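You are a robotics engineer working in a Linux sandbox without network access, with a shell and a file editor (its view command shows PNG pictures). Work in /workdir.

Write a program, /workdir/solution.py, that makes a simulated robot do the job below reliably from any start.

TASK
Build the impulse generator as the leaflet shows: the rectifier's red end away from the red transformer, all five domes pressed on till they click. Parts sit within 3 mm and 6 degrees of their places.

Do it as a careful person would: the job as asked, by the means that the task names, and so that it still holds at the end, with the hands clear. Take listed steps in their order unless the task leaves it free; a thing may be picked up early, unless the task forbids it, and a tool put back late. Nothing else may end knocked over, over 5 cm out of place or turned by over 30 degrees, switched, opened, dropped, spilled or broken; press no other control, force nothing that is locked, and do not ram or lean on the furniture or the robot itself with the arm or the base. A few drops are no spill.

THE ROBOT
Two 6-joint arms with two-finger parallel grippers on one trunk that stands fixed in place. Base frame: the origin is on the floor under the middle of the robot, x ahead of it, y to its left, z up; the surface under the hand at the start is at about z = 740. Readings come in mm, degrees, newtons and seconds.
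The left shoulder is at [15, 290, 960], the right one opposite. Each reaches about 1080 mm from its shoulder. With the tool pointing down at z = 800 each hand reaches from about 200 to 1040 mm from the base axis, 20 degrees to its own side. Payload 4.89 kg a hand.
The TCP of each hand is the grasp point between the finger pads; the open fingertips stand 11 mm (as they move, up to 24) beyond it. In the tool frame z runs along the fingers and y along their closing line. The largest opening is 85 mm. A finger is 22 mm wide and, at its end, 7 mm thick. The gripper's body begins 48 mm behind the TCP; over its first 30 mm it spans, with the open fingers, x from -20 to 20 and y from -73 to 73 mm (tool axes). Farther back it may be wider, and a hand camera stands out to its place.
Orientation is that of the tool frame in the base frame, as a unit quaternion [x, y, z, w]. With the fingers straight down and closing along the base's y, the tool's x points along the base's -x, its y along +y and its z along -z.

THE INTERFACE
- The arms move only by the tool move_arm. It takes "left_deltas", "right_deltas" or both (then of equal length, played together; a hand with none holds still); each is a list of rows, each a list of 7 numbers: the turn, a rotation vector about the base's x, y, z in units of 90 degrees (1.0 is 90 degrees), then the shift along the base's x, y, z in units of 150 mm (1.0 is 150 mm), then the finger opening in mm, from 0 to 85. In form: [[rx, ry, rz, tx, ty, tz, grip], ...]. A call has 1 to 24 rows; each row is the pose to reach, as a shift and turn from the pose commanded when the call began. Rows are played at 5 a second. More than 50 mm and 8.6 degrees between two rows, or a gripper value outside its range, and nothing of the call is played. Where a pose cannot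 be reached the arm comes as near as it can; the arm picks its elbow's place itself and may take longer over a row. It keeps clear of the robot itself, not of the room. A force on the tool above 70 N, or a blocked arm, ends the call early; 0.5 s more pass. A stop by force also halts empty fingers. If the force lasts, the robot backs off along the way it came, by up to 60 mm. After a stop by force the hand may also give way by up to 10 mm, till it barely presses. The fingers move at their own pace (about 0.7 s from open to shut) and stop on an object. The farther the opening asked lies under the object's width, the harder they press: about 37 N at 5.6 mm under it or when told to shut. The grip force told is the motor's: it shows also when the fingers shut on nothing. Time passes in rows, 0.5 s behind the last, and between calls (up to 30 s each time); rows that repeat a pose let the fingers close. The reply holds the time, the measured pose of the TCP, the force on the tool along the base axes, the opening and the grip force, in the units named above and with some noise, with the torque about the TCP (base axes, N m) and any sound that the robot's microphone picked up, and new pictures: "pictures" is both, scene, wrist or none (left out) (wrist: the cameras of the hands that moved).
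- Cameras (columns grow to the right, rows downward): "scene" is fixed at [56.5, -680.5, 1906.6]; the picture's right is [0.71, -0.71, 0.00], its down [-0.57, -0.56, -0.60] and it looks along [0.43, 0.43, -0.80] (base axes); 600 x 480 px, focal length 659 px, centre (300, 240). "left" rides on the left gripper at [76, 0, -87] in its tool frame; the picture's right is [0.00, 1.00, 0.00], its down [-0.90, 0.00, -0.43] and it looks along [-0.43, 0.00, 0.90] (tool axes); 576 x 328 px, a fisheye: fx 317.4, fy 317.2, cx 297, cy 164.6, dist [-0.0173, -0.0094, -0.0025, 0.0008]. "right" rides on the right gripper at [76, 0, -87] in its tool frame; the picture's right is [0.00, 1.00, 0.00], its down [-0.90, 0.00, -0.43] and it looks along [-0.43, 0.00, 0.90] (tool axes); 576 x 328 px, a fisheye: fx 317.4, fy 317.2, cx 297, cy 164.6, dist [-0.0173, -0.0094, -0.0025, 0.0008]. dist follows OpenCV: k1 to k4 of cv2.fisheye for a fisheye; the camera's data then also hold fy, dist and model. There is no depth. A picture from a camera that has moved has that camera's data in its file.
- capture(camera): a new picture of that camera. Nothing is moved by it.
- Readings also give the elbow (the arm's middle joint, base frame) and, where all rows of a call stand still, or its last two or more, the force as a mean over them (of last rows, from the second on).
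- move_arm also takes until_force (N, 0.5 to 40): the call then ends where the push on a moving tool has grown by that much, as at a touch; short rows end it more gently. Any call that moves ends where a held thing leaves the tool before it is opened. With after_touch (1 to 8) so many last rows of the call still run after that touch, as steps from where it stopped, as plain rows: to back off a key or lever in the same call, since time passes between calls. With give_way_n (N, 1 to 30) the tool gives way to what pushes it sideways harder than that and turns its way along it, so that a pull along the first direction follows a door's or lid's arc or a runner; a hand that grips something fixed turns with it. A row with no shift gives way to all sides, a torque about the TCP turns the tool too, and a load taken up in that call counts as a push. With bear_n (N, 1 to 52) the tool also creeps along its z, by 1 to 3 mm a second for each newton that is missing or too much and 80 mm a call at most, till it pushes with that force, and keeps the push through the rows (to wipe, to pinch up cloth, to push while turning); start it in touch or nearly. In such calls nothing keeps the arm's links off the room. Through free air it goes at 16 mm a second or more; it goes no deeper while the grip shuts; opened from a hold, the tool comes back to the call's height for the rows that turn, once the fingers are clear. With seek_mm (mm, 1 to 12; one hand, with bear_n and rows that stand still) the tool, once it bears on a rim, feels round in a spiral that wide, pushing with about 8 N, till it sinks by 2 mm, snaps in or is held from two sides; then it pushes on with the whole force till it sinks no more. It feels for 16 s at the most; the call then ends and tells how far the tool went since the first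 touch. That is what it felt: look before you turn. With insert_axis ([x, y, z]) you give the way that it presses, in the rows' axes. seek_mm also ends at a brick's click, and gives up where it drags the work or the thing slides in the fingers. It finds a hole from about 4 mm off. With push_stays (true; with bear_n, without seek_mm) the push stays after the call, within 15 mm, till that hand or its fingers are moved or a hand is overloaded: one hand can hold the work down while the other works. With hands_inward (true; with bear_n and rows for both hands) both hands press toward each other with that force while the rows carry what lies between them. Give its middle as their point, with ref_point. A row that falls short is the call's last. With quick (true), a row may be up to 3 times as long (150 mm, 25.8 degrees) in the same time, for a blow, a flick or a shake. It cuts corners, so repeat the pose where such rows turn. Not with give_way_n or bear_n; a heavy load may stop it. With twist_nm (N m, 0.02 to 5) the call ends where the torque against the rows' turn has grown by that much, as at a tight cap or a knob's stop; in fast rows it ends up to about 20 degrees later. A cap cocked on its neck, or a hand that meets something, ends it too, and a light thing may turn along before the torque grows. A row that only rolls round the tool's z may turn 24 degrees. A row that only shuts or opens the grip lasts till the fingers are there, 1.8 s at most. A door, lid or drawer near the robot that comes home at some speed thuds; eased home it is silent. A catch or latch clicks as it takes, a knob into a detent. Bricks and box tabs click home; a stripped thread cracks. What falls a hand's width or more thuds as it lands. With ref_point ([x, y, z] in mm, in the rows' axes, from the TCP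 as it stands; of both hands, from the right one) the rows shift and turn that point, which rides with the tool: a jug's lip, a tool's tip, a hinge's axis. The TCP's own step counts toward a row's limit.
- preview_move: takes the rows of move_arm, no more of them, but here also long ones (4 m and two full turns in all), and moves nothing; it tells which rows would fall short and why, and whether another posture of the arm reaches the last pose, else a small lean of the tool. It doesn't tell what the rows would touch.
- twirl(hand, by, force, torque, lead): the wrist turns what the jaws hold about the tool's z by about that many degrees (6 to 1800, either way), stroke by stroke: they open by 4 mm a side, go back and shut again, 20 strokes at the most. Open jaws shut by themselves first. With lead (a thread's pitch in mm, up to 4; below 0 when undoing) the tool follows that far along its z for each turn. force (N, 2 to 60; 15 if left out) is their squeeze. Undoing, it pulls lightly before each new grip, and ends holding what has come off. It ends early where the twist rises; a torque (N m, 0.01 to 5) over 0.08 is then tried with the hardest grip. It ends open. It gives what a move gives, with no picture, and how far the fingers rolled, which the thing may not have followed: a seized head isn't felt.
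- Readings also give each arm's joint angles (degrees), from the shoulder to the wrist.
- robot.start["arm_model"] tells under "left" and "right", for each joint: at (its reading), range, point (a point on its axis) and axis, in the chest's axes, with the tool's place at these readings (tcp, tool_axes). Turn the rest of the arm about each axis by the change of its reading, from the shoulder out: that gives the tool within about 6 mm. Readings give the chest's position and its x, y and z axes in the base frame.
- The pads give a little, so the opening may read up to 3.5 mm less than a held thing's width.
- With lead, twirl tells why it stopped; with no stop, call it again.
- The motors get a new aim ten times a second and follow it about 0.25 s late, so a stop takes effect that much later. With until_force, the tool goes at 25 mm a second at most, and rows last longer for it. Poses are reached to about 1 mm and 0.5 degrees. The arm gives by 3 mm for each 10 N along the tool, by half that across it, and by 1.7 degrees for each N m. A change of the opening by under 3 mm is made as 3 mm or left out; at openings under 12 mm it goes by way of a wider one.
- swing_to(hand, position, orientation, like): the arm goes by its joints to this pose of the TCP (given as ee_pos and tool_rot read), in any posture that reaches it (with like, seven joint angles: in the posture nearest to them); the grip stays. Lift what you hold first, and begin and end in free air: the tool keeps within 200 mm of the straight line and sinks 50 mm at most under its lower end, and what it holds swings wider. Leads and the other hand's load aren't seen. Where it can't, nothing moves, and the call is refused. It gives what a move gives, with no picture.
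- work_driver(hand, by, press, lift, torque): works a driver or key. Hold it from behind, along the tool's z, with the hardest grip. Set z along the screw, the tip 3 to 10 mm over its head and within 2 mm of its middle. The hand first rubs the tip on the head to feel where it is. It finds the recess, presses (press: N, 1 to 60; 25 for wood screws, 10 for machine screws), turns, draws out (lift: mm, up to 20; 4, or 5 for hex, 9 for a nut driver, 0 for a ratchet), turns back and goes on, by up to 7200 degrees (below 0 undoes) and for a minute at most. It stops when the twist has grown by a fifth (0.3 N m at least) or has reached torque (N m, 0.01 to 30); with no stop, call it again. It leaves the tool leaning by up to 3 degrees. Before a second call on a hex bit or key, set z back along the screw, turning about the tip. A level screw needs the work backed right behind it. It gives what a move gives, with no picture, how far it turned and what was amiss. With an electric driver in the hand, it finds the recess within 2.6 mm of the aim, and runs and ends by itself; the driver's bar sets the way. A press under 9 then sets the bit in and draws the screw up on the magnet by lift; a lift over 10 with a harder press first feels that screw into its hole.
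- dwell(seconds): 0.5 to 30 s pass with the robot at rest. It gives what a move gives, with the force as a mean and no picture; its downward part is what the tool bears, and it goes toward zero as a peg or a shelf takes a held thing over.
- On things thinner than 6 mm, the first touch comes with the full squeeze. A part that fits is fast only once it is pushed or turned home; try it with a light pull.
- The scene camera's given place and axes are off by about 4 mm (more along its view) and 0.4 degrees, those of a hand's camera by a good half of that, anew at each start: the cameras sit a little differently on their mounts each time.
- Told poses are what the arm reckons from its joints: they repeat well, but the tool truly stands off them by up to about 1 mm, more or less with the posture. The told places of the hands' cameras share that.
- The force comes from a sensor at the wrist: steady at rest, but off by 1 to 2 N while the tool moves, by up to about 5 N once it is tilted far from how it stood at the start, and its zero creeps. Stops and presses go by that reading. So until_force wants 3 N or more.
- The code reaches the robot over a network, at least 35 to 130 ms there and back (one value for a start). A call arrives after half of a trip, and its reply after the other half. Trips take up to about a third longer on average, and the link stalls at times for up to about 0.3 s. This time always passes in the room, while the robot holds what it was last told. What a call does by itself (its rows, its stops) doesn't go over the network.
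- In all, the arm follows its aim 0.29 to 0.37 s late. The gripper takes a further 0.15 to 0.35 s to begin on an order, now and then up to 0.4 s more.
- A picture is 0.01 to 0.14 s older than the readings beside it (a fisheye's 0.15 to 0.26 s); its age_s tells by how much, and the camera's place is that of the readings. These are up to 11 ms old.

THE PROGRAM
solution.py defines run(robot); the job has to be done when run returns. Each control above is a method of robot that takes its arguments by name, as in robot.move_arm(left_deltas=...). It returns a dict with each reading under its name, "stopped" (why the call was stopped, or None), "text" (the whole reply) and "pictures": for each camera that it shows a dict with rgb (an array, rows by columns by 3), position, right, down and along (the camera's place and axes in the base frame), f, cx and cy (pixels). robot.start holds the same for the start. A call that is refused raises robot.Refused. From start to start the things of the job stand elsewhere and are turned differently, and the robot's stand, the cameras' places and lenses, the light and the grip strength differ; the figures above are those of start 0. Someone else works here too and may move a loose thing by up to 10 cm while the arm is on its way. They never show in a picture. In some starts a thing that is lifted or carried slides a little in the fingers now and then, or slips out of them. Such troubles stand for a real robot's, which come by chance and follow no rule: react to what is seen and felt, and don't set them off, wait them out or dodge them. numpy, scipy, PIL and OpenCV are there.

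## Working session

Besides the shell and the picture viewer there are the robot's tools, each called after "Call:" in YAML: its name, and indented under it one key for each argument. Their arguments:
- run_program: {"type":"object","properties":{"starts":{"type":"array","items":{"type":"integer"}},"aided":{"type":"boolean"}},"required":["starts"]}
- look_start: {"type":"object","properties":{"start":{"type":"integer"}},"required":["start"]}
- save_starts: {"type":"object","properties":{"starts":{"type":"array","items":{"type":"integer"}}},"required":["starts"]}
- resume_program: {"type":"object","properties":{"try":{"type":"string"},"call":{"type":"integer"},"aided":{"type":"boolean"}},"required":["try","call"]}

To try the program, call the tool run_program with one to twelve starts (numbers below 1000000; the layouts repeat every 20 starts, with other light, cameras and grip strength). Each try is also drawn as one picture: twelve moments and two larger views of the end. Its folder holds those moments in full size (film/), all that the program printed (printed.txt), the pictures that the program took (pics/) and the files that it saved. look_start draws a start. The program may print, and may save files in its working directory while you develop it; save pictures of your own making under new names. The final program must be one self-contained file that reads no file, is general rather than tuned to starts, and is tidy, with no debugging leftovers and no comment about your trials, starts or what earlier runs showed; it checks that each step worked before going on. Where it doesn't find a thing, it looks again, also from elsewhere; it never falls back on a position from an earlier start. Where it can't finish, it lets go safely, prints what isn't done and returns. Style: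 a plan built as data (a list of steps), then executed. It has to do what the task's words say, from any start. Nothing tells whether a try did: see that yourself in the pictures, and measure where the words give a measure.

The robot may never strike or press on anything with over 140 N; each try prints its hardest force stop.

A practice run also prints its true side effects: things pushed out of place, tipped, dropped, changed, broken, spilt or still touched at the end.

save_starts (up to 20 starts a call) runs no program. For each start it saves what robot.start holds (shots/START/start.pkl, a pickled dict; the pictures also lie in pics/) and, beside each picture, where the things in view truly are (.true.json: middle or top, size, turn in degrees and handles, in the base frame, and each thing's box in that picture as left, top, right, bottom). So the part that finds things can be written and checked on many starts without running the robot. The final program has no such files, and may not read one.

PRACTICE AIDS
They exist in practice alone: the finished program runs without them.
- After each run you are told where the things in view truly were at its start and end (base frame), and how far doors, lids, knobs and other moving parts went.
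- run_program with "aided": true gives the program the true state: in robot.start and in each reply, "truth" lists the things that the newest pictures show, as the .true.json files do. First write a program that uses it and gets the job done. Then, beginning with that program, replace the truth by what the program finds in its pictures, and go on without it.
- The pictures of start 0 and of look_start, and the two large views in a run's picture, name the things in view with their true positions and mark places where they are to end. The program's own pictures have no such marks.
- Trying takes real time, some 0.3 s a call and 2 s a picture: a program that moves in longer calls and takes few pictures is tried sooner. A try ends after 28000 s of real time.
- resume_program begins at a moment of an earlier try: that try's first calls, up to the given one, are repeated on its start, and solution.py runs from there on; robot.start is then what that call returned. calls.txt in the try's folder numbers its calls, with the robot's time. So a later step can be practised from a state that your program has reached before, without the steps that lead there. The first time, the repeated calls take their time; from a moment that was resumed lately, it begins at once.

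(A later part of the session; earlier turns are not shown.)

```bash
cd /workdir && cat src/30_fit.py src/40_find.py
```

```text
# ------------------------------------------------------------------ fitting a shape to pictures

IN_PLACE = np.zeros((1, 3))


def grid(reach, step, axes=(X, Y)):
    steps = np.arange(-reach, reach + step / 2, step)
    return np.array(list(itertools.product(steps, repeat=len(axes)))) @ np.array(axes)


def outline_in(picture, curves, pose):
    """The curves' pixels and their normals in the picture."""
    pixels = picture.project(apply(pose, curves[:, :3]))
    along = unit(picture.project(apply(pose, curves[:, :3] + 0.1 * curves[:, 3:])) - pixels)
    return pixels, along[:, ::-1] * (-1, 1)


def find_edges(picture, pixels, normals, reach):
    """Seeks an edge across each point; gives where it lies and how much to trust it."""
    steps = np.arange(-reach - 1, reach + 1.01, 0.25)
    colours = picture.colours(pixels[:, None] + steps[:, None] * normals[:, None])
    slope, steps = length(colours[:, 4:] - colours[:, :-4]), steps[3:-3]
    before, here, after = slope[:, :-2], slope[:, 1:-1], slope[:, 2:]
    merit = (here >= before) * (here > after) * here * np.exp(-0.5 * (steps / reach) ** 2)
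    rows, peak = np.arange(len(pixels)), merit.argmax(1)
    before, here, after = before[rows, peak], here[rows, peak], after[rows, peak]
    offset = steps[peak] + 0.125 * (before - after) / np.minimum(before - 2 * here + after, -1e-6)
    trust = (merit[rows, peak] > 0) * here ** 2 / (here ** 2 + 10.0 ** 2)
    return pixels + np.clip(offset, -reach - 1, reach + 1)[:, None] * normals, trust


class Match:
    """Compares a shape with pictures, in which other things may hide it."""

    def __init__(self, shape, pictures, others=()):
        self.shape, self.pictures, self.others = shape, pictures, others

    def seen(self, picture, points):
        shown = picture.shows(points)
        for other in self.others:
            shown &= ~other.hides(points, place_of(picture.pose))
        return shown

    def curves(self, pose):
        """Each picture that shows some of the shape's edges, with these in the shape's frame."""
        for picture in self.pictures:
            curves = self.shape.edges(apply(inverse(pose), place_of(picture.pose)))
            curves = curves[self.seen(picture, apply(pose, curves[:, :3]))]
            if len(curves):
                yield picture, curves

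    def edge_scores(self, pose, offsets=IN_PLACE):
        """For each shift of the pose, how well the pictures' edges follow the shape's (-1 to 1)."""
        total, count = np.zeros(len(offsets)), 0
        for picture, curves in self.curves(pose):
            x, y = outline_in(picture, curves, pose)[1].T
            pixels = picture.project(apply(pose, curves[:, :3]) + offsets[:, None])
            grain = sample(picture.grain, pixels)
            total += grain[..., 0] @ (x * x - y * y) + grain[..., 1] @ (2 * x * y)
            count += len(curves)
        return total / max(count, 40)

    def paint_scores(self, pose, offsets=IN_PLACE):
        """For each shift, how well the shape's paints are borne out (0 to 1)."""
        values = {paint: [np.full((len(offsets), 3), 0.2)] for paint in self.shape.paints}
        for picture in self.pictures:
            points, paints = self.shape.patches(apply(inverse(pose), place_of(picture.pose)))
            points = apply(pose, points)
            shown = self.seen(picture, points)
            for paint in set(paints[shown]):
                pixels = picture.project(points[shown & (paints == paint)] + offsets[:, None])
                values[paint].append(sample(picture.paint(paint), pixels) / 255)
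        shares = np.array([np.hstack(found).mean(1) for found in values.values()])
        return (shares.min(0) + shares.mean(0)) / 2

    def scores(self, pose, offsets=IN_PLACE):
        edges = np.maximum(self.edge_scores(pose, offsets), 0)
        return np.sqrt(edges * self.paint_scores(pose, offsets))

    def likeness(self, pose):
        return self.scores(pose)[0]

    def search(self, poses, offsets):
        """The best of these poses, each tried with all the shifts."""
        scores = np.array([self.scores(pose, offsets) for pose in poses])
        which, offset = np.unravel_index(scores.argmax(), scores.shape)
        return shift(offsets[offset]) @ poses[which]

    def refine(self, pose, give, frame=None, reaches=(3, 2, 1.5, 1.5), cameras=()):
        """Draws the shape's edges onto those of the pictures.

        give holds how far the pose may be off: three shifts and three turns in the frame's axes
        (the shape's own by default). The mounts of the given cameras are corrected along with it.
        """
        frame = pose if frame is None else frame
        give = np.r_[give, np.tile((2, 2, 2, 0.3, 0.3, 0.3), len(cameras))]
        values = np.concatenate([np.zeros(6), *(camera.mount for camera in cameras)])
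        free, rest = np.flatnonzero(give), inverse(frame) @ pose

        def posed(trial):
            for camera, mount in zip(cameras, trial[6:].reshape(-1, 6)):
                camera.mount = mount
            return frame @ nudge(trial) @ rest

        def misses(trial, pairs):
            now = posed(trial)
            return np.concatenate([((picture.project(apply(now, points)) - found) * normals).sum(1)
                                   for picture, points, normals, found, _ in pairs])

        for reach in reaches:
            now, pairs = posed(values), []
            for picture, curves in self.curves(now):
                pixels, normals = outline_in(picture, curves, now)
                pairs.append((picture, curves[:, :3], normals,
                              *find_edges(picture, pixels, normals, reach)))
            if not pairs:
                break
            trust, miss = np.concatenate([pair[4] for pair in pairs]), misses(values, pairs)
            slopes = np.column_stack([misses(values + 0.01 * np.eye(len(values))[k], pairs) - miss
                                      for k in free]) / 0.01
            step, stiffness = np.zeros(len(free)), give[free] ** -2.0
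            for width in np.geomspace(reach, max(reach / 4, 0.45), 6):
                weights = trust / (1 + ((miss + slopes @ step) / width) ** 2)
                step = -np.linalg.solve(slopes.T @ (weights[:, None] * slopes) + np.diag(stiffness),
                                        slopes.T @ (weights * miss) + stiffness * values[free])
            values[free] += step
        return posed(values)


# ------------------------------------------------------------------ finding things

CELL = 3.0
AREA = np.array([[240.0, -700.0], [1110.0, 630.0]])     # where things may stand
TABLE = 740.0
LYING = turn(Y * 90)                                    # lays a shape's z along x
SURE = {**dict.fromkeys(COLUMNS + STICKS, 0.45), CUP: 0.46, DOME: 0.69}   # likenesses beyond doubt
ATTITUDES = [turn(Z * 360 * k / count) @ turn(Y * 22.5 * step)
             for step, count in enumerate((1, 6, 11, 15, 16, 15, 11, 6, 1)) for k in range(count)]


class Overview:
    """Several pictures, without the known things, laid onto level planes and averaged."""

    def __init__(self, pictures, known=()):
        self.pictures, self.layers, self.maps = pictures, {}, {}
        known = [thing for thing in known if thing.name != 'socket']
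        self.covers = [picture.covered(known) for picture in pictures]
        steps = [np.arange(low, high, CELL) for low, high in AREA.T]
        self.places = np.stack(np.meshgrid(*steps, [TABLE], indexing='ij'), -1)[:, :, 0]

    def layer(self, height):
        """For each picture: the cells that it shows at this height, their pixels and weights."""
        if height not in self.layers:
            points, self.layers[height] = self.places.reshape(-1, 3) + Z * height, []
            for picture, cover in zip(self.pictures, self.covers):
                steep = unit(place_of(picture.pose) - points)[:, 2]
                cells = np.flatnonzero(steep > 0.68)
                pixels = picture.project(points[cells])
                shown = picture.shows(points[cells], pixels)
                shown[shown] = ~cover[tuple(pixels[shown].astype(int).T[::-1])]
                columns, rows = np.rint(pixels[shown]).astype(np.int16).T
                cells = cells[shown].astype(np.int32)
                self.layers[height].append((cells, rows, columns, np.float16(steep[cells] ** 2)))
        return self.layers[height]

    def map(self, paint, height):
        if (paint, height) not in self.maps:
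            total, weight = np.zeros((2, self.places.size // 3), np.float32)
            for picture, (cells, rows, columns, weights) in zip(self.pictures, self.layer(height)):
                total[cells] += picture.paint(paint)[rows, columns] / 255 * weights
                weight[cells] += weights
            self.maps[paint, height] = (total / (weight + 1e-3)).reshape(self.places.shape[:2])
        return self.maps[paint, height]

    def mean(self, paint, height, spots, yaw=0.0):
        """For each cell, the paint's share at these spots around it."""
        cells = np.rint(apply(turn(Z * yaw), spots)[:, :2] / CELL).astype(int)
        reach = np.abs(cells).max()
        kernel = np.zeros((2 * reach + 1,) * 2, np.float32)
        np.add.at(kernel, tuple((cells + reach).T), 1 / len(cells))
        return cv2.filter2D(self.map(paint, height), -1, kernel, borderType=cv2.BORDER_CONSTANT)

    def within(self, pose, low, high):
        """Which cells lie in a rectangle of this pose's frame."""
        local = apply(inverse(pose), self.places)[..., :2]
        return ((local > low) & (local < high)).all(-1)

    def peaks(self, scorer, yaws, count=1, allowed=True):
        """The best places and yaws by the scorer, as poses on the table with their scores."""
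        scores = np.array([scorer(yaw) for yaw in yaws])
        best, found = np.where(allowed, scores.max(0), -np.inf), []
        for _ in range(count):
            cell = np.unravel_index(best.argmax(), best.shape)
            yaw = yaws[scores[(slice(None), *cell)].argmax()]
            found.append((shift(self.places[cell]) @ turn(Z * yaw), best[cell]))
            best[length(self.places - self.places[cell]) < 22] = -np.inf
        return found

    def best_views(self, place, count=6):
        shown = [picture for picture in self.pictures if picture.shows(place[None])[0]
                 and unit(place_of(picture.pose) - place)[2] > 0.62]
        return sorted(shown, key=lambda picture: length(place_of(picture.pose) - place))[:count]


def patch(half_x, half_y, x=0.0, y=0.0, step=CELL):
    return block((x - half_x, y - half_y, 0), (x + half_x, y + half_y, 0), step)


def circle(radius, colour):
    return ring(radius, 0, CELL)[:, :3] + post(colour)


def find_plate(view):
    def scorer(yaw):
        rings = sum(view.mean(colour, 16, circle(28.5, colour), yaw)
                    for colour in ('yellow', 'blue', 'brown'))
        return (rings + view.mean('grey', 16, patch(90, 144, step=9), yaw)
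                + view.mean('red', 16, circle(20, 'red'), yaw)) / 5

    pose, score = view.peaks(scorer, np.arange(-180, 180, 4))[0]
    if score > 0.4:
        pose = Match(SHAPES['plate'], view.pictures).refine(
            shift(Z * PLATE_THICK) @ pose, (5, 5, 0, 0, 0, 3), reaches=(6, 4, 3))
        return Thing('plate', pose)


def find_table(view, plate):
    """The corners of the green top round the plate."""
    green = cv2.erode((view.map('table', 0) > 0.7).astype(np.uint8), np.ones((3, 3), np.uint8))
    patches = cv2.connectedComponents(green, connectivity=4)[1]
    around = patches[view.within(plate.pose, (-150, -200), (150, 200))]
    places = view.places[patches == np.bincount(around, around > 0).argmax(), :2]
    return np.array([places.min(0), places.max(0)])


def find_rack(view):
    def scorer(yaw):
        return (view.mean('wood', 8, patch(92, 52, step=6), yaw)
                - view.mean('wood', 8, frame_of(101, 61, 0, 6)[:, :3], yaw))

    pose, score = view.peaks(scorer, np.arange(-90, 90, 4))[0]
    if score > 0.35:
        match = Match(SHAPES['rack'], view.best_views(place_of(pose)))
        return Thing('rack', match.refine(pose, (5, 5, 0, 0, 0, 3), reaches=(5, 3, 2)))


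def find_leaflet(view):
    ends = np.vstack([patch(0, 9, 8, y) for y in (-228, 228)])

    def scorer(yaw):
        face = sum(view.mean('table', height, patch(0, 204, height * 143 / 265), yaw)
                   for height in (16, 88))
        return (view.mean('table', 8, patch(3, 204, -10), yaw) - face
                + view.mean('table', 16, ends, yaw) / 2
                + view.mean('grey', 88, patch(0, 204, 88 * 143 / 265), yaw) / 2)

    pose, score = view.peaks(scorer, np.arange(-45, 46, 2))[0]
    if score > 0.9:
        match = Match(SHAPES['leaflet'], view.pictures)
        return Thing('leaflet', match.refine(pose, (5, 5, 0, 0, 0, 2), reaches=(8, 5, 3)))


def likely_places(view, shape, rest, count, allowed, by_edges=False):
    """Where the overview has the paints that the shape shows when it rests so."""
    eye = apply(inverse(rest), (100, 0, 5000))
    points, paints = shape.patches(eye)
    groups = {paint: apply(rest, points[paints == paint]) for paint in set(paints)}
    points, _, paints = shape.skin
    for paint in set(paints) - set(groups) - {'', 'grey'}:
        groups[paint] = apply(rest, points[paints == paint] * (0.4, 0.4, 1))
    if by_edges:
        groups['edges'] = apply(rest, shape.edges(eye)[:, :3])
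    around = patch(66, 66)
    gaps = cKDTree(apply(rest, shape.hull) * (1, 1, 0)).query(around)[0]
    halo = around[(gaps > 6) & (gaps < 10)]

    def contrast(paint, spots, yaw):
        height = 8 * round(spots[:, 2].mean() / 8)
        return view.mean(paint, height, spots, yaw) - 0.7 * view.mean(paint, height, halo, yaw)

    yaws = [0] if abs(rest[2, 2]) > 0.9 else np.arange(0, 360, 15)
    peaks = view.peaks(lambda yaw: sum(contrast(*group, yaw) for group in groups.items()),
                       yaws, count, allowed)
    return [pose @ rest for pose, score in peaks if score > (0.1 if by_edges else 0.25)]


def grounded(shape, attitude, place):
    """The pose in this attitude with the shape's middle over the place and its lowest point on it."""
    lowest = apply(attitude, shape.hull)[:, 2].min()
    return shift(place - np.r_[apply(attitude, shape.middle)[:2], lowest]) @ attitude


def fit_resting(name, pose, match, reach):
    """The pose of a part that rests within about this reach of the given pose."""
    thing = Thing(name, pose)
    tilt = 10 * thing.fallen
    yaws = [0] if not (name in STICKS or tilt) else range(-18, 19, 6) if reach > 5 else (-6, 0, 6)
    pose = match.search([turned_about(thing.middle, yaw) @ pose for yaw in yaws], grid(reach, 1.5))
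    if name in STICKS:
        return match.refine(pose, (3, 3, 3, 0, 6, 5), pose @ inverse(LYING), (4, 3, 2, 1.5))
    pivot, depth = shift(match.shape.middle), 1.5 * thing.fallen
    pose = match.refine(pose, (3, 3, depth, tilt, tilt, 0), pose @ pivot,
                        (5, 4, 3, 2) if tilt else (3, 2))
    if name != DOME:
        pose = max((pose @ turn(Z * yaw) for yaw in range(-45, 45, 5)),
                   key=lambda trial: match.edge_scores(trial, grid(0.5, 0.5)).max())
    return match.refine(pose, (2, 2, depth, tilt, tilt, 5 * (name != DOME)), pose @ pivot,
                        (2, 1.5, 1.5))


def settled(name, pose, match, ground):
    """The part's pose, set level on the ground if it is nearly so."""
    if name in STICKS and abs(pose[2, 3] - ground - 9) < 2.5 and abs(pose[2, 2]) < 0.085:
        flat = shift((*place_of(pose)[:2], ground + 9)) @ turn(Z * heading(pose[:3, 2]))
        return match.refine(flat @ LYING, (2, 2, 0, 0, 0, 3), flat, (2, 1.5))
    if Thing(name, pose).fallen and abs(pose[2, 3] - ground) < 3 and pose[2, 2] > 0.99:
        return fit_resting(name, shift((*place_of(pose)[:2], ground)), match, 1.5)
    return pose


def rests_freely(name, pose):
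    """Whether a round part can lie so without leaning on something."""
    tilt = length(swing(Z, pose[:3, 2]))
    if name == DOME:
        return not 5 < tilt < 155
    return tilt < 5 or 84 < tilt < 98 or (name == CUP and 148 < tilt < 166)


def best_apart(rated, distance):
    """Of these (merit, place), the places from the best on, but none near a better one."""
    places = []
    for _, place in sorted(rated, key=lambda pair: -pair[0]):
        if all(length(place - other) > distance for other in places):
            places.append(place)
    return places


def overlap(first, second):
    """Whether two parts would have to stand in each other."""
    return length(first.middle - second.middle) < 12 or any(
        a.shape.contains(apply(inverse(a.pose), b.hull)).mean() > 0.06
        for a, b in ((first, second), (second, first)))


class Search:
    """Finds the loose parts in some pictures.

    A trial is a part in a pose with its merit, which is 1 where the pictures leave no doubt.
    The plainer a part looks, the later it is sought, so that it isn't taken for another.
    """

    def __init__(self, pictures, bench):
        self.bench, self.found, self.trials = bench, [], []
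        self.view = view = Overview(pictures, bench.built)
        self.free = (view.within(np.eye(4), bench.table[0] - 25, bench.table[1] + 25)
                     & ~view.within(bench.leaflet.pose, (-10, -215), (290, 215)))
        low = ~view.within(bench.plate.pose, (-105, -160), (105, 160))
        raised = view.within(bench.plate.pose, (-115, -170), (115, 170))
        if bench.rack:
            raised |= view.within(bench.rack.pose, (-105, -65), (105, 65))
        for name in (*COLUMNS, CUP, *STICKS, DOME):
            rests = [(np.eye(4), low)]
            if name in STICKS:
                rests = [(shift(Z * 10) @ LYING, low), (shift(Z * 23) @ LYING, raised)]
            for rest, cells in rests if self.missing[name] else ():
                for pose in self.places(name, rest, cells):
                    self.try_pose(name, pose)
            self.accept(1.0)

    @property
    def missing(self):
        return self.bench.wanted - Counter(thing.name for thing in self.found)

    def fits_in(self, thing):
        return not any(overlap(thing, other) for other in self.found + self.bench.built)

    def match(self, name, place):
        return Match(SHAPES[name], self.view.best_views(place), self.bench.built + self.found)

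    def places(self, name, rest, cells, by_edges=False):
        count = self.missing[name] + (6 if SHAPES[name].inside else 3)
        return likely_places(self.view, SHAPES[name], rest, count, cells & self.free, by_edges)

    def try_pose(self, name, pose):
        thing, odds = Thing(name, pose), 1.0
        match = self.match(name, thing.middle)
        if match.paint_scores(pose)[0] > 0.2:
            thing.pose = fit_resting(name, pose, match, 6 if thing.fallen else 3)
            if thing.fallen:
                ground = self.bench.ground(thing.middle)
                thing.pose = settled(name, thing.pose, match, ground)
                lift = max(abs(thing.hull[:, 2].min() - ground) - 3, 0)
                odds = (1 if rests_freely(name, thing.pose) else 0.75) / (1 + (lift / 8) ** 2)
            self.trials.append((odds * match.likeness(thing.pose) / SURE[name], thing))

    def try_fallen(self):
        """Seeks what is still missing in any attitude, on the plate and the rack too."""
        bench = self.bench
        self.view = view = Overview(self.view.pictures, bench.built + self.found)
        self.free &= view.within(np.eye(4), bench.table[0] + 10, bench.table[1] - 10)
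        on_plate = view.within(bench.plate.pose, np.negative(PLATE_HALF), PLATE_HALF)
        for name in self.missing:
            if name in COLUMNS:
                for ground, cells in ((0 * Z, ~on_plate), (PLATE_THICK * Z, on_plate)):
                    lying = grounded(SHAPES[name], turn(Y * 92), ground)
                    for pose in self.places(name, shift(ground), cells, by_edges=True):
                        self.try_pose(name, pose)
                    for pose in self.places(name, lying, cells, by_edges=True):
                        self.try_pose(name, pose)
                        self.try_pose(name, turned_about(Thing(name, pose).middle, 180) @ pose)
            elif name not in STICKS:
                places = [place_of(pose) for pose in self.places(DOME, np.eye(4), ~on_plate)]
                for place in places + self.round_things_on_plate():
                    self.try_attitudes(name, np.r_[place[:2], bench.ground(place)])

    def round_things_on_plate(self):
        """Their places; paint is of no use for this on the grey plate."""
        scans, posts = [], [place_of(tower[0].pose) for tower in self.bench.towers.values()]
        for tile in apply(self.bench.plate.pose, patch(76, 133, step=38)):
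            match = self.match(DOME, tile)
            poses = [grounded(match.shape, turn(Y * tilt), tile) for tilt in (0, 180)]
            thing = Thing(DOME, match.search(poses, grid(19, 2)))
            if length((thing.middle - posts)[:, :2]).min() > 28 and self.fits_in(thing):
                scans.append((match.likeness(thing.pose), thing.middle))
        return best_apart(scans, 20)[:3]

    def try_attitudes(self, name, place):
        match = self.match(name, place + Z * 15)
        poses = sorted((match.search([grounded(match.shape, attitude, place)], grid(8, 2))
                        for attitude in ATTITUDES), key=match.likeness)
        for freely in (True, False):
            for pose in [pose for pose in poses if rests_freely(name, pose) == freely][-3:]:
                self.try_pose(name, pose)

    def accept(self, least):
        for merit, thing in sorted(self.trials, key=lambda trial: -trial[0]):
            if merit > least and self.missing[thing.name] and self.fits_in(thing):
                self.found.append(thing)
                gaps = length((self.view.places - thing.middle)[..., :2])
                self.free &= gaps > thing.shape.radius + 8

    def doubts(self):
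        """The places that call for a closer look."""
        return best_apart([(merit, thing.middle) for merit, thing in self.trials
                           if merit > 0.5 and self.missing[thing.name] and self.fits_in(thing)], 40)
```

```bash
cd /workdir && cat src/50_hand.py src/60_plan.py src/70_bench.py
```

```text
# ------------------------------------------------------------------ the hands

CRUISE = TABLE + 215        # a load at this height clears everything but the leaflet
HIGH = TABLE + 310          # and the hand at this height clears that too


class Setback(Exception):
    """Something didn't go as planned; the step has to be taken up afresh."""


class Hand:
    """One arm, moved by absolute poses of its tool."""

    def __init__(self, robot, side):
        self.robot, self.side, self.camera = robot, side, Camera()
        self.sign = 1 if side == 'left' else -1
        self.home = tool_pose((430, 480 * self.sign, HIGH))
        self.reply, self.heard, self.grip = robot.start, '', 85.0
        self.aim = self.tool
        self.load, self.hold = None, None       # the part in the fingers and its pose there
        model = robot.start['arm_model'][side]
        chest = shift(robot.start['chest position'])
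        chest[:3, :3] = np.transpose(robot.start['chest axes'])
        points, axes = apply(chest, model['point']), np.array(model['axis']) @ chest[:3, :3].T
        self.shoulder = points[0]
        self.stretch = sum(length(np.cross(points[b] - points[a], axes[1]))
                           for a, b in ((1, 3), (3, 4)))
        self.sidestep = (points[5] - points[0]) @ axes[1]
        self.wrist_link = abs((points[6] - points[5]) @ axes[5])
        self.tool_link = abs((apply(chest, model['tcp']) - points[5]) @ axes[6])

    def reading(self, name):
        return np.array(self.reply[f'{self.side}_{name}'], float)

    @property
    def tool(self):
        pose = shift(self.reading('ee_pos'))
        pose[:3, :3] = Rotation.from_quat(self.reading('tool_rot')).as_matrix()
        return pose

    @property
    def opening(self):
        return float(self.reading('grip_width'))

    def wrist(self, tool):
        """The wrist's three joints, from the tool back, and the way that the arm points."""
        outer = place_of(tool) - self.tool_link * tool[:3, 2]
        ahead = outer - self.shoulder
        way = heading(ahead) - math.degrees(math.asin(np.clip(self.sidestep / length(ahead[:2]), -1, 1)))
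        across = turn(Z * way)[:3, 1]
        inner = outer - self.wrist_link * unit(np.cross(tool[:3, 2], across))
        return np.array([outer, inner, inner - self.sidestep * across]), way

    def strain(self, tool):
        """How awkward this pose is for the arm: 0 at best, infinite out of reach."""
        joints, way = self.wrist(tool)
        spare = self.stretch - length(joints[2] - self.shoulder)
        yaw, off = yaw_and_swing(tool)
        if (not 14 < spare < 590 or max(abs(yaw), abs(yaw - way)) > 155 or length(off) > 55
                or tool[1, 3] * self.sign < -270):
            return math.inf
        return (length(off) / 20) ** 2 + ((yaw - way) / 110) ** 2 + 10 / spare

    def within_reach(self, tool):
        """The pose, drawn toward the shoulder as far as it has to be."""
        back = unit((self.shoulder - place_of(tool)) * (1, 1, 0))
        poses = (shift(back * distance) @ tool for distance in range(0, 400, 15))
        return next((pose for pose in poses if self.strain(pose) < math.inf), self.home)

    def play(self, poses, **options):
        """One call through these poses. False if it ended early or fell short."""
        start = self.aim
        rows = [[*rotation_vector(pose @ inverse(start)) / 90,
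                 *(place_of(pose) - place_of(start)) / 150, self.grip] for pose in poses]
        self.reply = self.robot.move_arm(**{f'{self.side}_deltas': np.array(rows).tolist()}, **options)
        text = self.reply['text']
        self.heard += ''.join(line for line in text.splitlines() if line.startswith('heard'))
        done = not self.reply['stopped'] and 'out of reach' not in text
        if done:
            self.aim = poses[-1]
        elif 'lies on the row' in text:
            way = place_of(poses[-1]) - place_of(start)
            gone = (place_of(self.tool) - place_of(start)) @ way / max(way @ way, 1e-6)
            self.aim = between(start, poses[-1], gone)
        else:
            self.aim = self.tool
        return done

    def move(self, *goals, rest=0):
        """Goes through free air in straight legs that begin and end gently."""
        poses = []
        for start, goal in zip((self.aim, *goals), goals):
            rows = max(length(place_of(goal) - place_of(start)) / 45,
                       length(np.subtract(*(np.r_[yaw_and_swing(p)] for p in (start, goal)))) / 8)
            ramp = [0.25, 0.6] if rows > 1.7 else [0.5] if rows > 0.3 else []
            shares = np.cumsum(ramp + [1] * math.ceil(max(rows - 2 * sum(ramp), 0.1)) + ramp[::-1])
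            poses += [between(start, goal, share) for share in shares / shares[-1] if rows > 0.003]
        poses += [goals[-1]] * rest
        for first in range(0, len(poses), 24):
            if not self.play(poses[first:first + 24]):
                raise Setback(f'the {self.side} arm was stopped: {self.reply["stopped"]}')

    def feel(self, goal, force, step):
        """Goes slowly toward the goal till something is touched. True if it was."""
        rows = min(math.ceil(length(place_of(goal) - place_of(self.aim)) / step + 0.01), 24)
        return not self.play([between(self.aim, goal, (k + 1) / rows) for k in range(rows)],
                             until_force=force)

        self.grip = float(opening)
        self.play([self.aim] * 4)

    def look(self, *goals):
        """Goes by these poses, comes to rest and takes a picture."""
        self.move(*goals, rest=2)
        astray = length(place_of(self.tool) - place_of(self.aim)) > 1.2
        self.aim = between(self.aim, self.tool, 1.0 if astray else 0.4)
        data = self.robot.capture(camera=self.side)['pictures'][self.side]
        return Picture(data, self.camera, self.tool, self.opening)


# ------------------------------------------------------------------ choosing grips and ways

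BODY_BOXES = np.array([((-32, -42, -100), (32, 42, -60)), ((-60, -44, -200), (44, 44, -90)),
                       ((44, -24, -125), (105, 24, -66))], float)
CORNERS = np.array(list(itertools.product((0, 1), repeat=3)))
WIDTHS = {**dict.fromkeys(COLUMNS, 36.0), 'tail resistor': 34.0, CUP: 42.0, DOME: 42.0,
          **dict.fromkeys(STICKS, 18.0)}


def way_in(tool):
    """The pose from which the open fingers slide round a part: up, but along the pads."""
    return shift(20 * unit(Z - tool[2, 1] * tool[:3, 1])) @ tool


def hover(tool):
    """The pose over a grip from which the camera sees the part well."""
    return at_height(way_in(tool), max(TABLE + 145, tool[2, 3] + 65))


class Room:
    """What a hand has to keep clear of."""

    def __init__(self, hulls):
        self.points = np.vstack(hulls)
        self.tree = cKDTree(self.points)

    def gap(self, hand, tool, opening, closed=None, axial=1.0):
        """The room left round the hand and the wrist, up to 25 mm.

        Room ahead of the fingers counts axial times, since heights are known better.
        """
        boxes = np.concatenate([finger_boxes(opening, closed), BODY_BOXES])
        low, high = boxes[:, 0], boxes[:, 1]
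        lowest = apply(tool, low[:, None] + CORNERS * (high - low)[:, None])[..., 2].min()
        if lowest < TABLE + 1:
            return lowest - TABLE - 1
        local = apply(inverse(tool), self.points)
        local = local[((local > low.min(0) - 25) & (local < high.max(0) + 25)).all(1), None]
        beyond = np.maximum(low - local, local - high - 0.75 * Z)
        gaps = length(np.maximum(beyond, 0) * (1, 1, axial)) + np.minimum(beyond.max(-1), 0)
        joints, _ = hand.wrist(tool)
        forearm = joints[2] + 250 * unit(hand.shoulder + 100 * Z - joints[2])
        links = np.linspace(joints, np.vstack([joints[1:], forearm]), 6).reshape(-1, 3)
        return min(gaps.min(initial=25), self.tree.query(links)[0].min() - 55)

    def load_gap(self, thing):
        return self.tree.query(thing.hull[::3], distance_upper_bound=40)[0].min()

    def entry(self, hand, tool, width, leeway=0.0):
        """The cost of bringing the fingers round a part here, and the opening for that."""
        best, tool = (math.inf, None), shift(Z * leeway) @ tool
        for slack in (2.5, 4.5, 7.0):
            opening, gap = width + 2 * slack, 1.5 * slack
            for pose in (tool, way_in(tool), between(way_in(tool), hover(tool), 0.4), hover(tool)):
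                gap = min(gap, self.gap(hand, pose, opening, width, axial=8) + leeway)
                if gap < 1:
                    return best
            best = min(best, (10 / min(gap, 10) - 1, opening), key=lambda option: option[0])
            if gap < 1.5 * slack:
                break
        return best

    def route(self, hand, goal):
        """The poses by which the hand gets to the goal: up, across and down."""
        def clear(pose):
            if hand.strain(pose) == math.inf or self.gap(hand, pose, max(hand.opening, hand.grip)) < 8:
                return False
            return not hand.load or self.load_gap(Thing(hand.load.name, pose @ hand.hold)) > 10

        start = hand.aim
        if length((place_of(goal) - place_of(start))[:2]) < 60:
            if all(clear(between(start, goal, share)) for share in np.linspace(0.1, 1, 10)):
                return [goal]
        for height, back in itertools.product((CRUISE, HIGH + 40), (0, 90, 180, 300)):
            first, last = (at_height(pose, max(height, pose[2, 3])) for pose in (start, goal))
            drawn = [shift(-X * min(back, max(pose[0, 3] - 400, 0))) @ pose for pose in (first, last)]
            poses = [first, *(drawn if back else ()), last]
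            if all(clear(between(a, b, share)) for a, b in zip(poses, poses[1:])
                   for share in np.linspace(0, 1, 15)[1:-1]):
                return poses + [goal]
        raise Setback('there is no free way for the hand')


def grips(thing):
    """The tool poses that would grip the part, each with its cost."""
    tip = fingertip(WIDTHS[thing.name])
    if thing.name in STICKS:
        for yaw, lean, roll, along, bite in itertools.product(
                (0, 180), (-24, -12, 0, 12, 24), range(-36, 37, 12), range(-18, 19, 9), (7, 4.5, 2)):
            frame = thing.pose @ inverse(LYING) @ shift(X * along) @ turn(X * roll)
            yield ((along / 12) ** 2 + ((7 - bite) / 2.5) ** 2,
                   frame @ tool_pose((0, 0, 0), yaw, lean) @ shift(Z * (bite - tip)))
        return
    for yaw, lean in itertools.product(range(-150, 151, 10), (-24, -12, 0, 8, 16, 24, 32)):
        slant = math.radians(abs(lean))
        lowest = tip * math.cos(slant) + 11 * math.sin(slant)
        height = 75 if thing.name in COLUMNS else lowest + (6 if thing.name == CUP else 2)
        yield 0.0, tool_pose(place_of(thing.pose) + Z * height, yaw, lean)


def alike(name, pose):
    """The poses in which the part does as well as in this one."""
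    if name in STICKS:
        ends = (0,) if name == 'rectifier stick' else (0, 180)
        return [pose @ turn(X * end) @ turn(Z * spin) for end in ends for spin in range(-48, 49, 12)]
    return [pose @ turn(Z * yaw) for yaw in range(0, 360, 10 if name == DOME else 90)]


@dataclass
class Choice:
    """A hand's pose at one end of a move, with the opening to come or leave with."""
    cost: float
    hand: Hand = None
    tool: np.ndarray = None
    opening: float = None


def full_strain(hand, tool):
    strain = hand.strain(tool)
    return strain if strain == math.inf or hand.strain(at_height(tool, CRUISE)) < math.inf else math.inf


def choose_release(hand, name, hold, goals, room, limit=math.inf, leeway=0.0):
    """The best way to bring a part that is held so to one of the goals (cost, pose)."""
    best, to_tool = Choice(limit), inverse(hold)
    options = [(cost + full_strain(hand, goal @ to_tool), goal @ to_tool)
               for cost, goal in goals if cost < limit]
    for cost, tool in sorted(options, key=lambda option: option[0]):
        if cost >= best.cost:
            break
        squeeze, opening = room.entry(hand, tool, WIDTHS[name], leeway)
        if cost + squeeze < best.cost:
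            best = Choice(cost + squeeze, hand, tool, opening)
    return best


def choose_grip(hands, thing, room, goals=None, settled=None):
    """The best grip on the part, with which it can be brought to one of the goals if any.

    A settled hand is over the part already and would rather not turn.
    """
    options = []
    for (cost, tool), hand in itertools.product(grips(thing), hands):
        if settled:
            cost += angle_between(tool, hand.aim) / 100 if hand is settled else 2
        options.append((cost + full_strain(hand, tool), hand, tool))
    best, tried = Choice(30.0), 0
    for cost, hand, tool in sorted(options, key=lambda option: option[0]):
        if cost >= best.cost or (best.hand and tried > 40):
            break
        squeeze, opening = room.entry(hand, tool, WIDTHS[thing.name])
        cost += squeeze
        if goals and cost < best.cost:
            hold, tried = inverse(tool) @ thing.pose, tried + 1
            release = choose_release(hand, thing.name, hold, goals, room, best.cost - cost)
            cost += release.cost if release.hand else math.inf
        if cost < best.cost:
            best = Choice(cost, hand, tool, opening)
    return best


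# ------------------------------------------------------------------ the bench

SEATS = {'socket': 6.0, 'transformer': 90.6, **dict.fromkeys(COLUMNS, 84.6), CUP: 26.0}
STICK_SEAT = 19.0           # a stick's axis over the foot of its cups
KIT = Counter({**dict.fromkeys(COLUMNS + STICKS, 1), CUP: 5, DOME: 5})


def seat_on(name, bases):
    """The pose of a part that sits on these parts; a stick's red end points to the second."""
    if name in STICKS:
        first, second = (place_of(base.pose) for base in bases)
        return shift((first + second) / 2 + Z * STICK_SEAT) @ turn(Z * heading(second - first)) @ LYING
    return bases[0].pose @ shift(Z * SEATS[bases[0].name])


class Bench:
    """What is known of the things on the table."""

    def __init__(self, plate, table, leaflet, rack):
        self.plate, self.table, self.leaflet, self.rack = plate, table, leaflet, rack
        self.towers = {colour: [Thing('transformer' if colour == 'red' else 'socket',
                                      plate.pose @ shift(post(colour)))] for colour in POSTS}
        self.bridges, self.loose, self.clicked = [], [], set()

    @property
    def built(self):
        return sum(self.towers.values(), []) + self.bridges

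    @property
    def wanted(self):
        return KIT - Counter(thing.name for thing in self.built)

    def ground(self, place):
        """The height of what lies under this place: the plate, the rack's board or the table."""
        for thing, half, top in ((self.plate, PLATE_HALF, PLATE_THICK), (self.rack, (95, 55), 8)):
            if thing and (np.abs(apply(inverse(thing.pose), place)[:2]) < half).all():
                return TABLE + top
        return TABLE

    def finished_towers(self):
        """The towers as they will stand, for keeping clear of them."""
        parts, cups = [], {}
        for colour, (base, *_) in self.towers.items():
            for name in (CUP, DOME) if colour == 'red' else (COLUMNS[0], CUP, DOME):
                base = Thing(name, seat_on(name, [base]))
                parts.append(base)
            cups[colour] = parts[-2]
        return parts + [Thing(STICKS[0], seat_on(STICKS[0], [cups[colour] for colour in track]))
                        for track in TRACKS]

    def bases(self, posts):
        return [self.towers[colour][-1] for colour in posts]

    def add(self, thing, posts):
        (self.bridges if thing.name in STICKS else self.towers[posts[0]]).append(thing)

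    def match(self, thing, pictures, extra=()):
        others = [other for other in (*self.built, *self.loose, *extra)
                  if other is not thing and other.name != 'socket']
        return Match(thing.shape, pictures, others)

    def room(self, without=(), extra=()):
        """Everything but the given things, with a wall for what stands on the next table."""
        things = [self.plate, self.leaflet, self.rack, *self.built, *self.loose, *extra]
        side = self.table[1, 1] + 75
        wall = block((self.table[0, 0], side, TABLE), (self.table[1, 0], side, TABLE + 170), 15)
        return Room([wall] + [thing.hull for thing in things if thing and thing not in without])

    def parking(self, thing):
        """Poses on the bare table, clear of the towers to come, each with its cost."""
        room = self.room([thing], self.finished_towers())
        spots = block((*self.table[0] + 50, TABLE), (*self.table[1] - 50, TABLE), 12)
        spots = spots[apply(inverse(self.leaflet.pose), spots)[:, 0] < -30]
        heights = room.points[:, 2] - TABLE
        gaps, tall_gaps = (cKDTree(room.points[(heights >= low) & (heights < 150), :2])
                           .query(spots[:, :2])[0] for low in (0, 60))
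        costs = (120 / np.clip(gaps, 1, 60) + 300 / np.clip(tall_gaps, 1, 140)
                 + length(spots - place_of(self.plate.pose)) / 400)
        costs[gaps < thing.shape.radius + 16] = math.inf
        goals = []
        for _ in range(8):
            spot, cost = spots[costs.argmin()], costs.min()
            costs[length(spots - spot) < 60] = math.inf
            for yaw in range(0, 360, 30):
                pose = shift(spot) @ turn(Z * yaw)
                if thing.name in STICKS:
                    pose = pose @ shift(Z * 9) @ LYING
                gap = room.load_gap(Thing(thing.name, pose))
                spins = range(-36, 37, 18) if thing.name in STICKS else [0]
                if cost < math.inf and gap > 14:
                    goals += [(cost + 30 / min(gap, 30) - 1, pose @ turn(Z * spin)) for spin in spins]
        least = min([cost for cost, _ in goals], default=0)
        return [(cost - least, pose) for cost, pose in goals]
```

```bash
cd /workdir && cat src/80_job.py
```

```text
# ------------------------------------------------------------------ the work

SWEEP = [(420, 400, -12), (420, 130, -12), (600, 130, -5), (790, 130, 6), (790, 400, 6), (600, 400, -5)]
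LEEWAY = {**dict.fromkeys(COLUMNS + STICKS, 6.0), CUP: 4.0, DOME: 4.5}   # less than a part stands proud
PROBES = [(0, 0, 0), (0, 0, -3.5), (0, 0, 3.5), (-1.1, 0, 0), (1.1, 0, 0), (0, 1.1, 0), (0, -1.1, 0),
          (0, 0, -7), (0, 0, 7), (1.3, 1.3, 0), (-1.3, -1.3, 0), (1.3, -1.3, 0), (-1.3, 1.3, 0)]


def pad_frame(hold):
    """In the tool: a frame on the held part's axis between the pads, its z along that axis."""
    axis = unit(hold[:3, 2] * (1, 0, 1))
    frame = shift(place_of(hold) + hold[:3, 2] * ((8 * Z - place_of(hold)) @ hold[:3, 2]))
    frame[:3, :3] = np.column_stack([np.cross(Y, axis), Y, axis])
    return frame


def centred(hold):
    """The hold once the pads have pushed the part into their middle."""
    frame = pad_frame(hold)
    squared = turn(swing(hold[:3, 2], frame[:3, 2]))
    return shift(place_of(frame) * (1, 0, 1)) @ squared @ shift(-place_of(frame)) @ hold


class Builder:
    def __init__(self, robot):
        self.hands = [Hand(robot, side) for side in ('left', 'right')]
        self.bench, self.sweeps = None, 0

    # ---- getting about

    def send_home(self, hand):
        if length(place_of(hand.aim) - place_of(hand.home)) > 30:
            hand.move(*(self.bench.room().route(hand, hand.home) if self.bench else [hand.home]))

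    def route(self, hand, goal):
        """Gets the other hand out of the way and gives this hand's way to the goal."""
        for other in self.hands:
            if other is not hand:
                self.send_home(other)
        return self.bench.room().route(hand, goal) if self.bench else [goal]

    # ---- looking

    def sweep(self):
        """Pictures of the whole table, from other places at each call."""
        forward, yaw = [(0, 0), (50, 25), (-40, -25)][self.sweeps % 3]
        self.sweeps += 1
        pictures = []
        for hand in self.hands:
            self.send_home(hand)
        for hand in self.hands:
            hand.grip = 85.0
            own = [hand.look(hand.within_reach(tool_pose((x + forward, y * hand.sign, HIGH), yaw, lean)))
                   for x, y, lean in SWEEP]
            if self.sweeps == 1:
                hand.camera.balance(own)
            pictures += own
            hand.move(hand.home)
        return pictures

    def set_up(self):
        """Finds the fixed things, and by the plate how the cameras sit on the hands."""
        pictures = []
        for _ in range(3):
            pictures += self.sweep()
            view = Overview(pictures)
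            plate, leaflet = find_plate(view), find_leaflet(view)
            if plate and leaflet:
                break
        else:
            raise Setback('the plate or the leaflet is not to be seen')
        self.bench = Bench(plate, find_table(view, plate), leaflet, find_rack(view))
        for hand in self.hands:
            for yaw, height in ((70 * hand.sign, 235), (0, 205), (-70 * hand.sign, 235)):
                tool = tool_pose((*place_of(plate.pose)[:2], TABLE + height), yaw, -8)
                pictures.append(hand.look(*self.route(hand, hand.within_reach(tool))))
        plate.pose = Match(plate.shape, pictures, self.bench.towers['red']).refine(
            plate.pose, (5, 5, 0, 0, 0, 3), reaches=(6, 4, 3, 2, 1.5, 1.5),
            cameras=[hand.camera for hand in self.hands])
        self.bench = Bench(plate, self.bench.table, leaflet, self.bench.rack)
        self.take_stock(pictures)

    def peer(self, place):
        """A picture of this place from as near as a hand gets, if any does."""
        room = self.bench.room()
        for height, yaw in itertools.product((160, 215), (0, 60, -60)):
            tools = [(hand, hand.within_reach(tool_pose((*place[:2], TABLE + height), yaw)))
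                     for hand in self.hands]
            hand, tool = min(tools, key=lambda pair: length(place_of(pair[1]) - place)
                             + 10 * pair[0].strain(pair[1]))
            if full_strain(hand, tool) < math.inf and room.gap(hand, tool, 85) > 15:
                return [hand.look(*self.route(hand, tool))]
        return []

    def take_stock(self, pictures):
        """Finds the loose parts; looks closer where in doubt, and again where some are missing."""
        bench = self.bench
        for attempt in range(4):
            bench.loose, doubts = find_parts(Overview(pictures), bench.wanted, bench)
            if doubts and attempt % 2 == 0:
                pictures = pictures + sum((self.peer(place) for place in doubts[:4]), [])
            elif len(bench.loose) < bench.wanted.total() and attempt < 2:
                pictures = pictures + self.sweep()
            else:
                break

    def side_view(self, hand, thing, above):
        """For the parts that one picture leaves in doubt: a pose that sees them from the side."""
        room, pivot = self.bench.room(), shift(thing.middle)
        for rise, angle in itertools.product((0, 40), (90, 60, 40)):
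            poses = [shift(Z * rise) @ pivot @ turn(Z * sign * angle) @ inverse(pivot) @ above
                     for sign in (-1, 1) if thing.name in (*STICKS, DOME)]
            for pose in sorted(poses, key=hand.strain):
                if (full_strain(hand, pose) < math.inf and room.gap(hand, pose, hand.grip) > 12
                        and abs(yaw_and_swing(pose)[0] - yaw_and_swing(above)[0]) < 120):
                    return [pose]
        return []

    def look_closely(self, thing, pictures):
        """Sees exactly where a loose part is."""
        match = self.bench.match(thing, pictures)
        pose = max((fit_resting(thing.name, thing.pose, match, reach) for reach in (3, 12)),
                   key=match.likeness)
        if match.likeness(pose) < 0.4:
            raise Setback(f'the {thing.name} is not where it was')
        height = self.bench.ground(place_of(pose)) + 9
        if thing.name in STICKS and abs(pose[2, 3] - height) < 2.5 and abs(pose[2, 2]) < 0.085:
            flat = shift((*place_of(pose)[:2], height)) @ turn(Z * heading(pose[:3, 2]))
            pose = match.refine(flat @ LYING, (2, 2, 0, 0, 0, 3), flat, (2, 1.5))
        thing.pose = pose

    def check_hold(self, hand, picture):
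        """Sees how the part lies in the fingers by now. True if it has slid."""
        name, tool = hand.load.name, picture.tool
        match, frame = Match(hand.load.shape, [picture]), tool @ pad_frame(hand.hold)
        spin, tilt = 3 * (name in COLUMNS), 4 * (name != DOME)
        before = match.refine(tool @ hand.hold, (0, 0.4, 0, 0, 0, 0), frame)
        steady = match.search([before], grid(2, 0.5, [tool[:3, 0]]))
        steady = match.refine(steady, (0.5, 0.3, 0.15, 0, 0, spin), frame)
        tilts = range(-3 * tilt, 3 * tilt + 1, 4)
        slid = match.search([frame @ turn(Y * angle) @ inverse(frame) @ before for angle in tilts],
                            np.arange(-6, 14, 0.7)[:, None] * -Z)
        slid = match.refine(slid, (0.15, 0.3, 0.5, 0, tilt / 8, spin), frame)
        has_slid = (match.edge_scores(slid)[0] > match.edge_scores(steady)[0] + 0.08
                    and max(length(place_of(slid - before)), angle_between(slid, before) / 2) > 2.5)
        pose = slid if has_slid else steady
        if match.likeness(pose) < 0.3:
            raise Setback(f'the {name} is not to be seen in the fingers')
        hold = inverse(tool) @ pose
        if not has_slid:
            hold[0, 3] += 0.7 * (hand.hold - hold)[0, 3]    # the close-up told this better
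        hand.hold = hold
        return has_slid

    # ---- handling

    def pick(self, thing, goals):
        """Takes the part so that it can be brought to one of the goals. None if no hand can."""
        room, width = self.bench.room([thing]), WIDTHS[thing.name]
        choice = choose_grip(self.hands, thing, room, goals)
        for _ in range(3):
            if not choice.hand:
                return None
            hand = choice.hand
            hand.grip = choice.opening
            views = self.side_view(hand, thing, hover(choice.tool)) + [hover(choice.tool)]
            self.look_closely(thing, [hand.look(*self.route(hand, view)) for view in views])
            choice = choose_grip(self.hands, thing, room, goals, settled=hand)
            if choice.hand is hand and angle_between(choice.tool, hand.aim) < 35:
                break
        else:
            raise Setback(f'no steady grip on the {thing.name} was found')
        if hand.grip != choice.opening:
            hand.set_grip(choice.opening)
        hand.move(*self.route(hand, hover(choice.tool)))
        if hand.feel(way_in(choice.tool), 7, 10) or hand.feel(choice.tool, 7, 4):
            raise Setback(f'the fingers met something on their way to the {thing.name}')
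        hand.set_grip(width - 8)
        if abs(hand.opening - width) > 3:
            hand.set_grip(choice.opening)
            raise Setback(f'the fingers missed the {thing.name}')
        self.bench.loose.remove(thing)
        hand.load, hand.hold = thing, centred(inverse(hand.tool) @ thing.pose)
        return hand

    def plan_release(self, hand, goals):
        choice = choose_release(hand, hand.load.name, hand.hold, goals, self.bench.room(), leeway=1.5)
        if not choice.hand:
            raise Setback(f'the {hand.load.name} cannot be put down as it is held')
        return choice

    def lower(self, hand, tool):
        """Lets the held part down. True if it got as deep as this pose of the tool has it."""
        above = shift(Z * 22) @ tool
        hand.move(at_height(above, max(hand.aim[2, 3], above[2, 3])), above, rest=1)
        touched = hand.feel(shift(Z * -6) @ tool, 5, 3)
        if abs(hand.opening - WIDTHS[hand.load.name]) > 4 or not touched:
            raise Setback(f'the {hand.load.name} met nothing where it was to stand')
        home = hand.tool[2, 3] - tool[2, 3] < LEEWAY[hand.load.name]
        hand.move(at_height(hand.aim, hand.tool[2, 3] if home else above[2, 3]), rest=1)
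        return home

    def let_go(self, hand, choice):
        """Opens the fingers and backs off; gives the part and a picture of it."""
        thing, hand.load = hand.load, None
        thing.pose = choice.tool @ hand.hold
        hand.set_grip(choice.opening)
        return thing, hand.look(way_in(hand.aim), hover(hand.aim))

    def set_down(self, hand):
        """Puts the held part onto a free place on the table."""
        goals = self.bench.parking(hand.load)
        for _ in range(3):
            above = hover(self.plan_release(hand, goals).tool)
            picture = hand.look(*self.route(hand, above))
            self.check_hold(hand, picture)
            spot = (above @ hand.hold)[:2, 3]
            near = [length(pose[:2, 3] - spot) < 30 for _, pose in goals]
            choice = self.plan_release(hand, list(itertools.compress(goals, near)))
            hand.move(*self.route(hand, hover(choice.tool)))
            if self.lower(hand, choice.tool):
                self.bench.loose.append(self.let_go(hand, choice)[0])
                return
            goals = [goal for goal, taken in zip(goals, near) if not taken]
        raise Setback(f'no free place for the {hand.load.name} was found')

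    def move_aside(self, thing):
        hand = self.pick(thing, self.bench.parking(thing))
        if hand:
            self.set_down(hand)
        return bool(hand)

    def clear_the_way(self):
        """Moves the parts that the towers would stand on or shut in."""
        bench, towers = self.bench, self.bench.finished_towers()

        def cost(thing, extra=()):
            return choose_grip(self.hands, thing, bench.room([thing], extra)).cost

        site = Room([tower.hull for tower in towers])
        near = [thing for thing in bench.loose if site.tree.query(thing.middle)[0] < 110]
        blocking = [thing for thing in near
                    if site.load_gap(thing) < 10 or cost(thing, towers) > cost(thing) + 2]
        for thing in sorted(blocking, key=cost):
            self.move_aside(thing)

    def fetch(self, name, goals):
        """Takes up a part of this name, after moving it or its neighbours if no grip will do."""
        def cost(part):
            return choose_grip(self.hands, part, self.bench.room([part]), goals).cost

        shifted = []
        while True:
            parts = [thing for thing in self.bench.loose if thing.name == name]
            if not parts:
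                raise Setback(f'no {name} is to be seen')
            thing = min(parts, key=cost) if len(parts) > 1 else parts[0]
            hand = self.pick(thing, goals)
            if hand:
                return hand
            near = sorted(self.bench.loose, key=lambda other: length(other.middle - thing.middle))
            shifted.append(next((other for other in near[:4]
                                 if other not in shifted and self.move_aside(other)), None))
            if not shifted[-1] or len(shifted) > 3:
                raise Setback(f'the {name} cannot be gripped')

    def viewpoint(self, hand, tool):
        """A pose near this one from which the camera sees past the held part to its seat."""
        room, sides = self.bench.room(), [(-10, 65), (-10, -65)]
        back, across = unit(tool[:3, 0] * (1, 1, 0)), unit(tool[:3, 1] * (1, 1, 0))
        for height, (x, y) in itertools.product(
                (45, 70), sides if hand.load.name in STICKS else [(-25, 0), (0, 45), (0, -45)]):
            pose = shift(back * x + across * y + Z * height) @ tool
            if (full_strain(hand, pose) < math.inf and room.gap(hand, pose, hand.opening) > 8
                    and room.load_gap(Thing(hand.load.name, pose @ hand.hold)) > 10):
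                return pose
        return shift(Z * 45) @ tool

    # ---- the steps of the plan

    def fit(self, step):
        """Brings the step's part onto its post or posts."""
        bench, bases = self.bench, self.bench.bases(step.posts)

        def goals():
            return [(0.0, pose) for pose in alike(step.part, seat_on(step.part, bases))]

        hand = self.fetch(step.part, goals())
        probes = iter(PROBES)
        for _ in PROBES:
            planned = self.plan_release(hand, goals()).tool
            picture = hand.look(*self.route(hand, self.viewpoint(hand, planned)))
            if self.check_hold(hand, picture):
                probes = iter(PROBES)
            held = Thing(step.part, picture.tool @ hand.hold)
            for base in bases:
                match = bench.match(base, [picture], [held])
                base.pose = match.refine(base.pose, (1.2, 1.2, 0, 0, 0, 0))
            choice = self.plan_release(hand, [
                (angle_between(pose @ inverse(hand.hold), planned) / 20, pose) for _, pose in goals()])
            hand.move(*self.route(hand, shift(Z * 45) @ choice.tool))
            hand.heard, pivot = '', shift(place_of(choice.tool @ hand.hold))
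            x, y, yaw = next(probes)
            if self.lower(hand, pivot @ nudge((x, y, 0, 0, 0, yaw)) @ inverse(pivot) @ choice.tool):
                break
        else:
            raise Setback(f'the {step.part} does not go home')
        thing, picture = self.let_go(hand, choice)
        if not self.sits(step, [picture]):
            raise Setback(f'the {step.part} does not sit as it should')
        if 'snap' in hand.heard:
            bench.clicked.add(step.posts)

    def sits(self, step, pictures):
        """Whether the pictures show the step's part in its place; if so it counts as built."""
        bases = self.bench.bases(step.posts)
        thing = Thing(step.part, seat_on(step.part, bases))
        match = self.bench.match(thing, pictures)
        match.others = [other for other in match.others if step.part in STICKS or other not in bases]
        pose = fit_resting(step.part, thing.pose, match, 1.5)
        if match.likeness(pose) < (0.65 if step.part == DOME else 0.35) or length(place_of(pose) - place_of(thing.pose)) > 4:
            return False
        if step.part not in STICKS:
            pose = shift(place_of(pose - thing.pose)) @ thing.pose
        self.bench.add(Thing(step.part, pose), step.posts)
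        return True

    def press(self, step):
        """Presses a dome with the shut fingertips, harder and harder, till it clicks."""
        if step.posts in self.bench.clicked:
            return
        dome, = self.bench.bases(step.posts)
        room, top = self.bench.room([dome]), apply(dome.pose, Z * dome.shape.top)
        tools = [tool_pose(top, yaw, lean) @ shift(Z * -fingertip(0))
                 for yaw in range(-90, 91, 15) for lean in (0, 6, 12)]
        hand, tool = min(
            ((hand, tool) for hand in self.hands for tool in tools if room.gap(hand, tool, 0) > 8),
            key=lambda pair: full_strain(*pair) + length(yaw_and_swing(pair[1])[1]) / 6
            + 0.5 * (length(place_of(pair[0].aim) - top) > 200))
        hand.grip, hand.heard = 0.0, ''
        hand.move(*self.route(hand, hover(tool)))
        hand.set_grip(0)
        hand.move(shift(Z * 14) @ tool, rest=3)
        unloaded = hand.reading('wrist_force')
        if not hand.feel(shift(Z * -8) @ tool, 5, 3):
            raise Setback('the fingers found no dome to press')
        while ('snap' not in hand.heard and length(hand.reading('wrist_force') - unloaded) < 52
               and hand.tool[2, 3] > tool[2, 3] - 6 and hand.aim[2, 3] > tool[2, 3] - 35):
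            hand.move(shift(Z * -3.5) @ hand.aim, rest=1)
        hand.move(hover(tool))
        if 'snap' not in hand.heard:
            raise Setback('the dome did not click')
        self.bench.clicked.add(step.posts)

    # ---- going through with it

    def free_hands(self):
        """Puts down what is still held and lifts the hands clear."""
        for hand in self.hands:
            if hand.load and hand.opening < WIDTHS[hand.load.name] - 5:
                hand.load = None
            if hand.aim[2, 3] < CRUISE - 5:
                hand.move(way_in(hand.aim), at_height(way_in(hand.aim), max(CRUISE, hand.aim[2, 3] + 20)))
            if hand.load:
                self.set_down(hand)

    def carry_out(self, step):
        """Does the step; after a setback it sorts out the hands, looks round and tries again."""
        for attempt in range(6):
            try:
                if attempt:
                    self.free_hands()
                    pictures = self.sweep()
                    if step.action is Builder.fit and self.sits(step, pictures):
                        return self.take_stock(pictures)
                    self.take_stock(pictures)
                if attempt or step is PLAN[0]:
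                    self.clear_the_way()
                return step.action(self, step)
            except Setback as setback:
                print(f'{step}: {setback}')
        raise Setback('it was tried six times')

    def withdraw(self):
        self.free_hands()
        for hand in self.hands:
            self.send_home(hand)


@dataclass(frozen=True)
class Step:
    action: object
    part: str
    posts: tuple

    def __str__(self):
        return f'{self.action.__name__} the {self.part} at {" and ".join(self.posts)}'


PLAN = [
    Step(Builder.fit, 'support insulator', ('brown',)),
    Step(Builder.fit, 'blue capacitor', ('blue',)),
    Step(Builder.fit, 'tail resistor', ('white',)),
    Step(Builder.fit, 'yellow capacitor', ('yellow',)),
    *(Step(Builder.fit, CUP, (colour,)) for colour in POSTS),
    Step(Builder.fit, 'rectifier stick', ('red', 'brown')),
    Step(Builder.fit, 'green resistor', ('brown', 'blue')),
    Step(Builder.fit, 'spark gap tube', ('blue', 'white')),
    Step(Builder.fit, 'orange resistor', ('white', 'yellow')),
    *(Step(action, DOME, (colour,)) for colour in POSTS for action in (Builder.fit, Builder.press)),
]


def run(robot):
    builder, left = Builder(robot), list(PLAN)
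    try:
        builder.set_up()
        while left:
            builder.carry_out(left[0])
            left.pop(0)
    except (Setback, robot.Refused) as reason:
        print(f'Stopping: {reason}. Not done:', *left, sep='\n  ')
    try:
        builder.withdraw()
    except (Setback, robot.Refused) as reason:
        print(f'The hands are not clear: {reason}')
    if not left:
        print('The impulse generator is built.')
```

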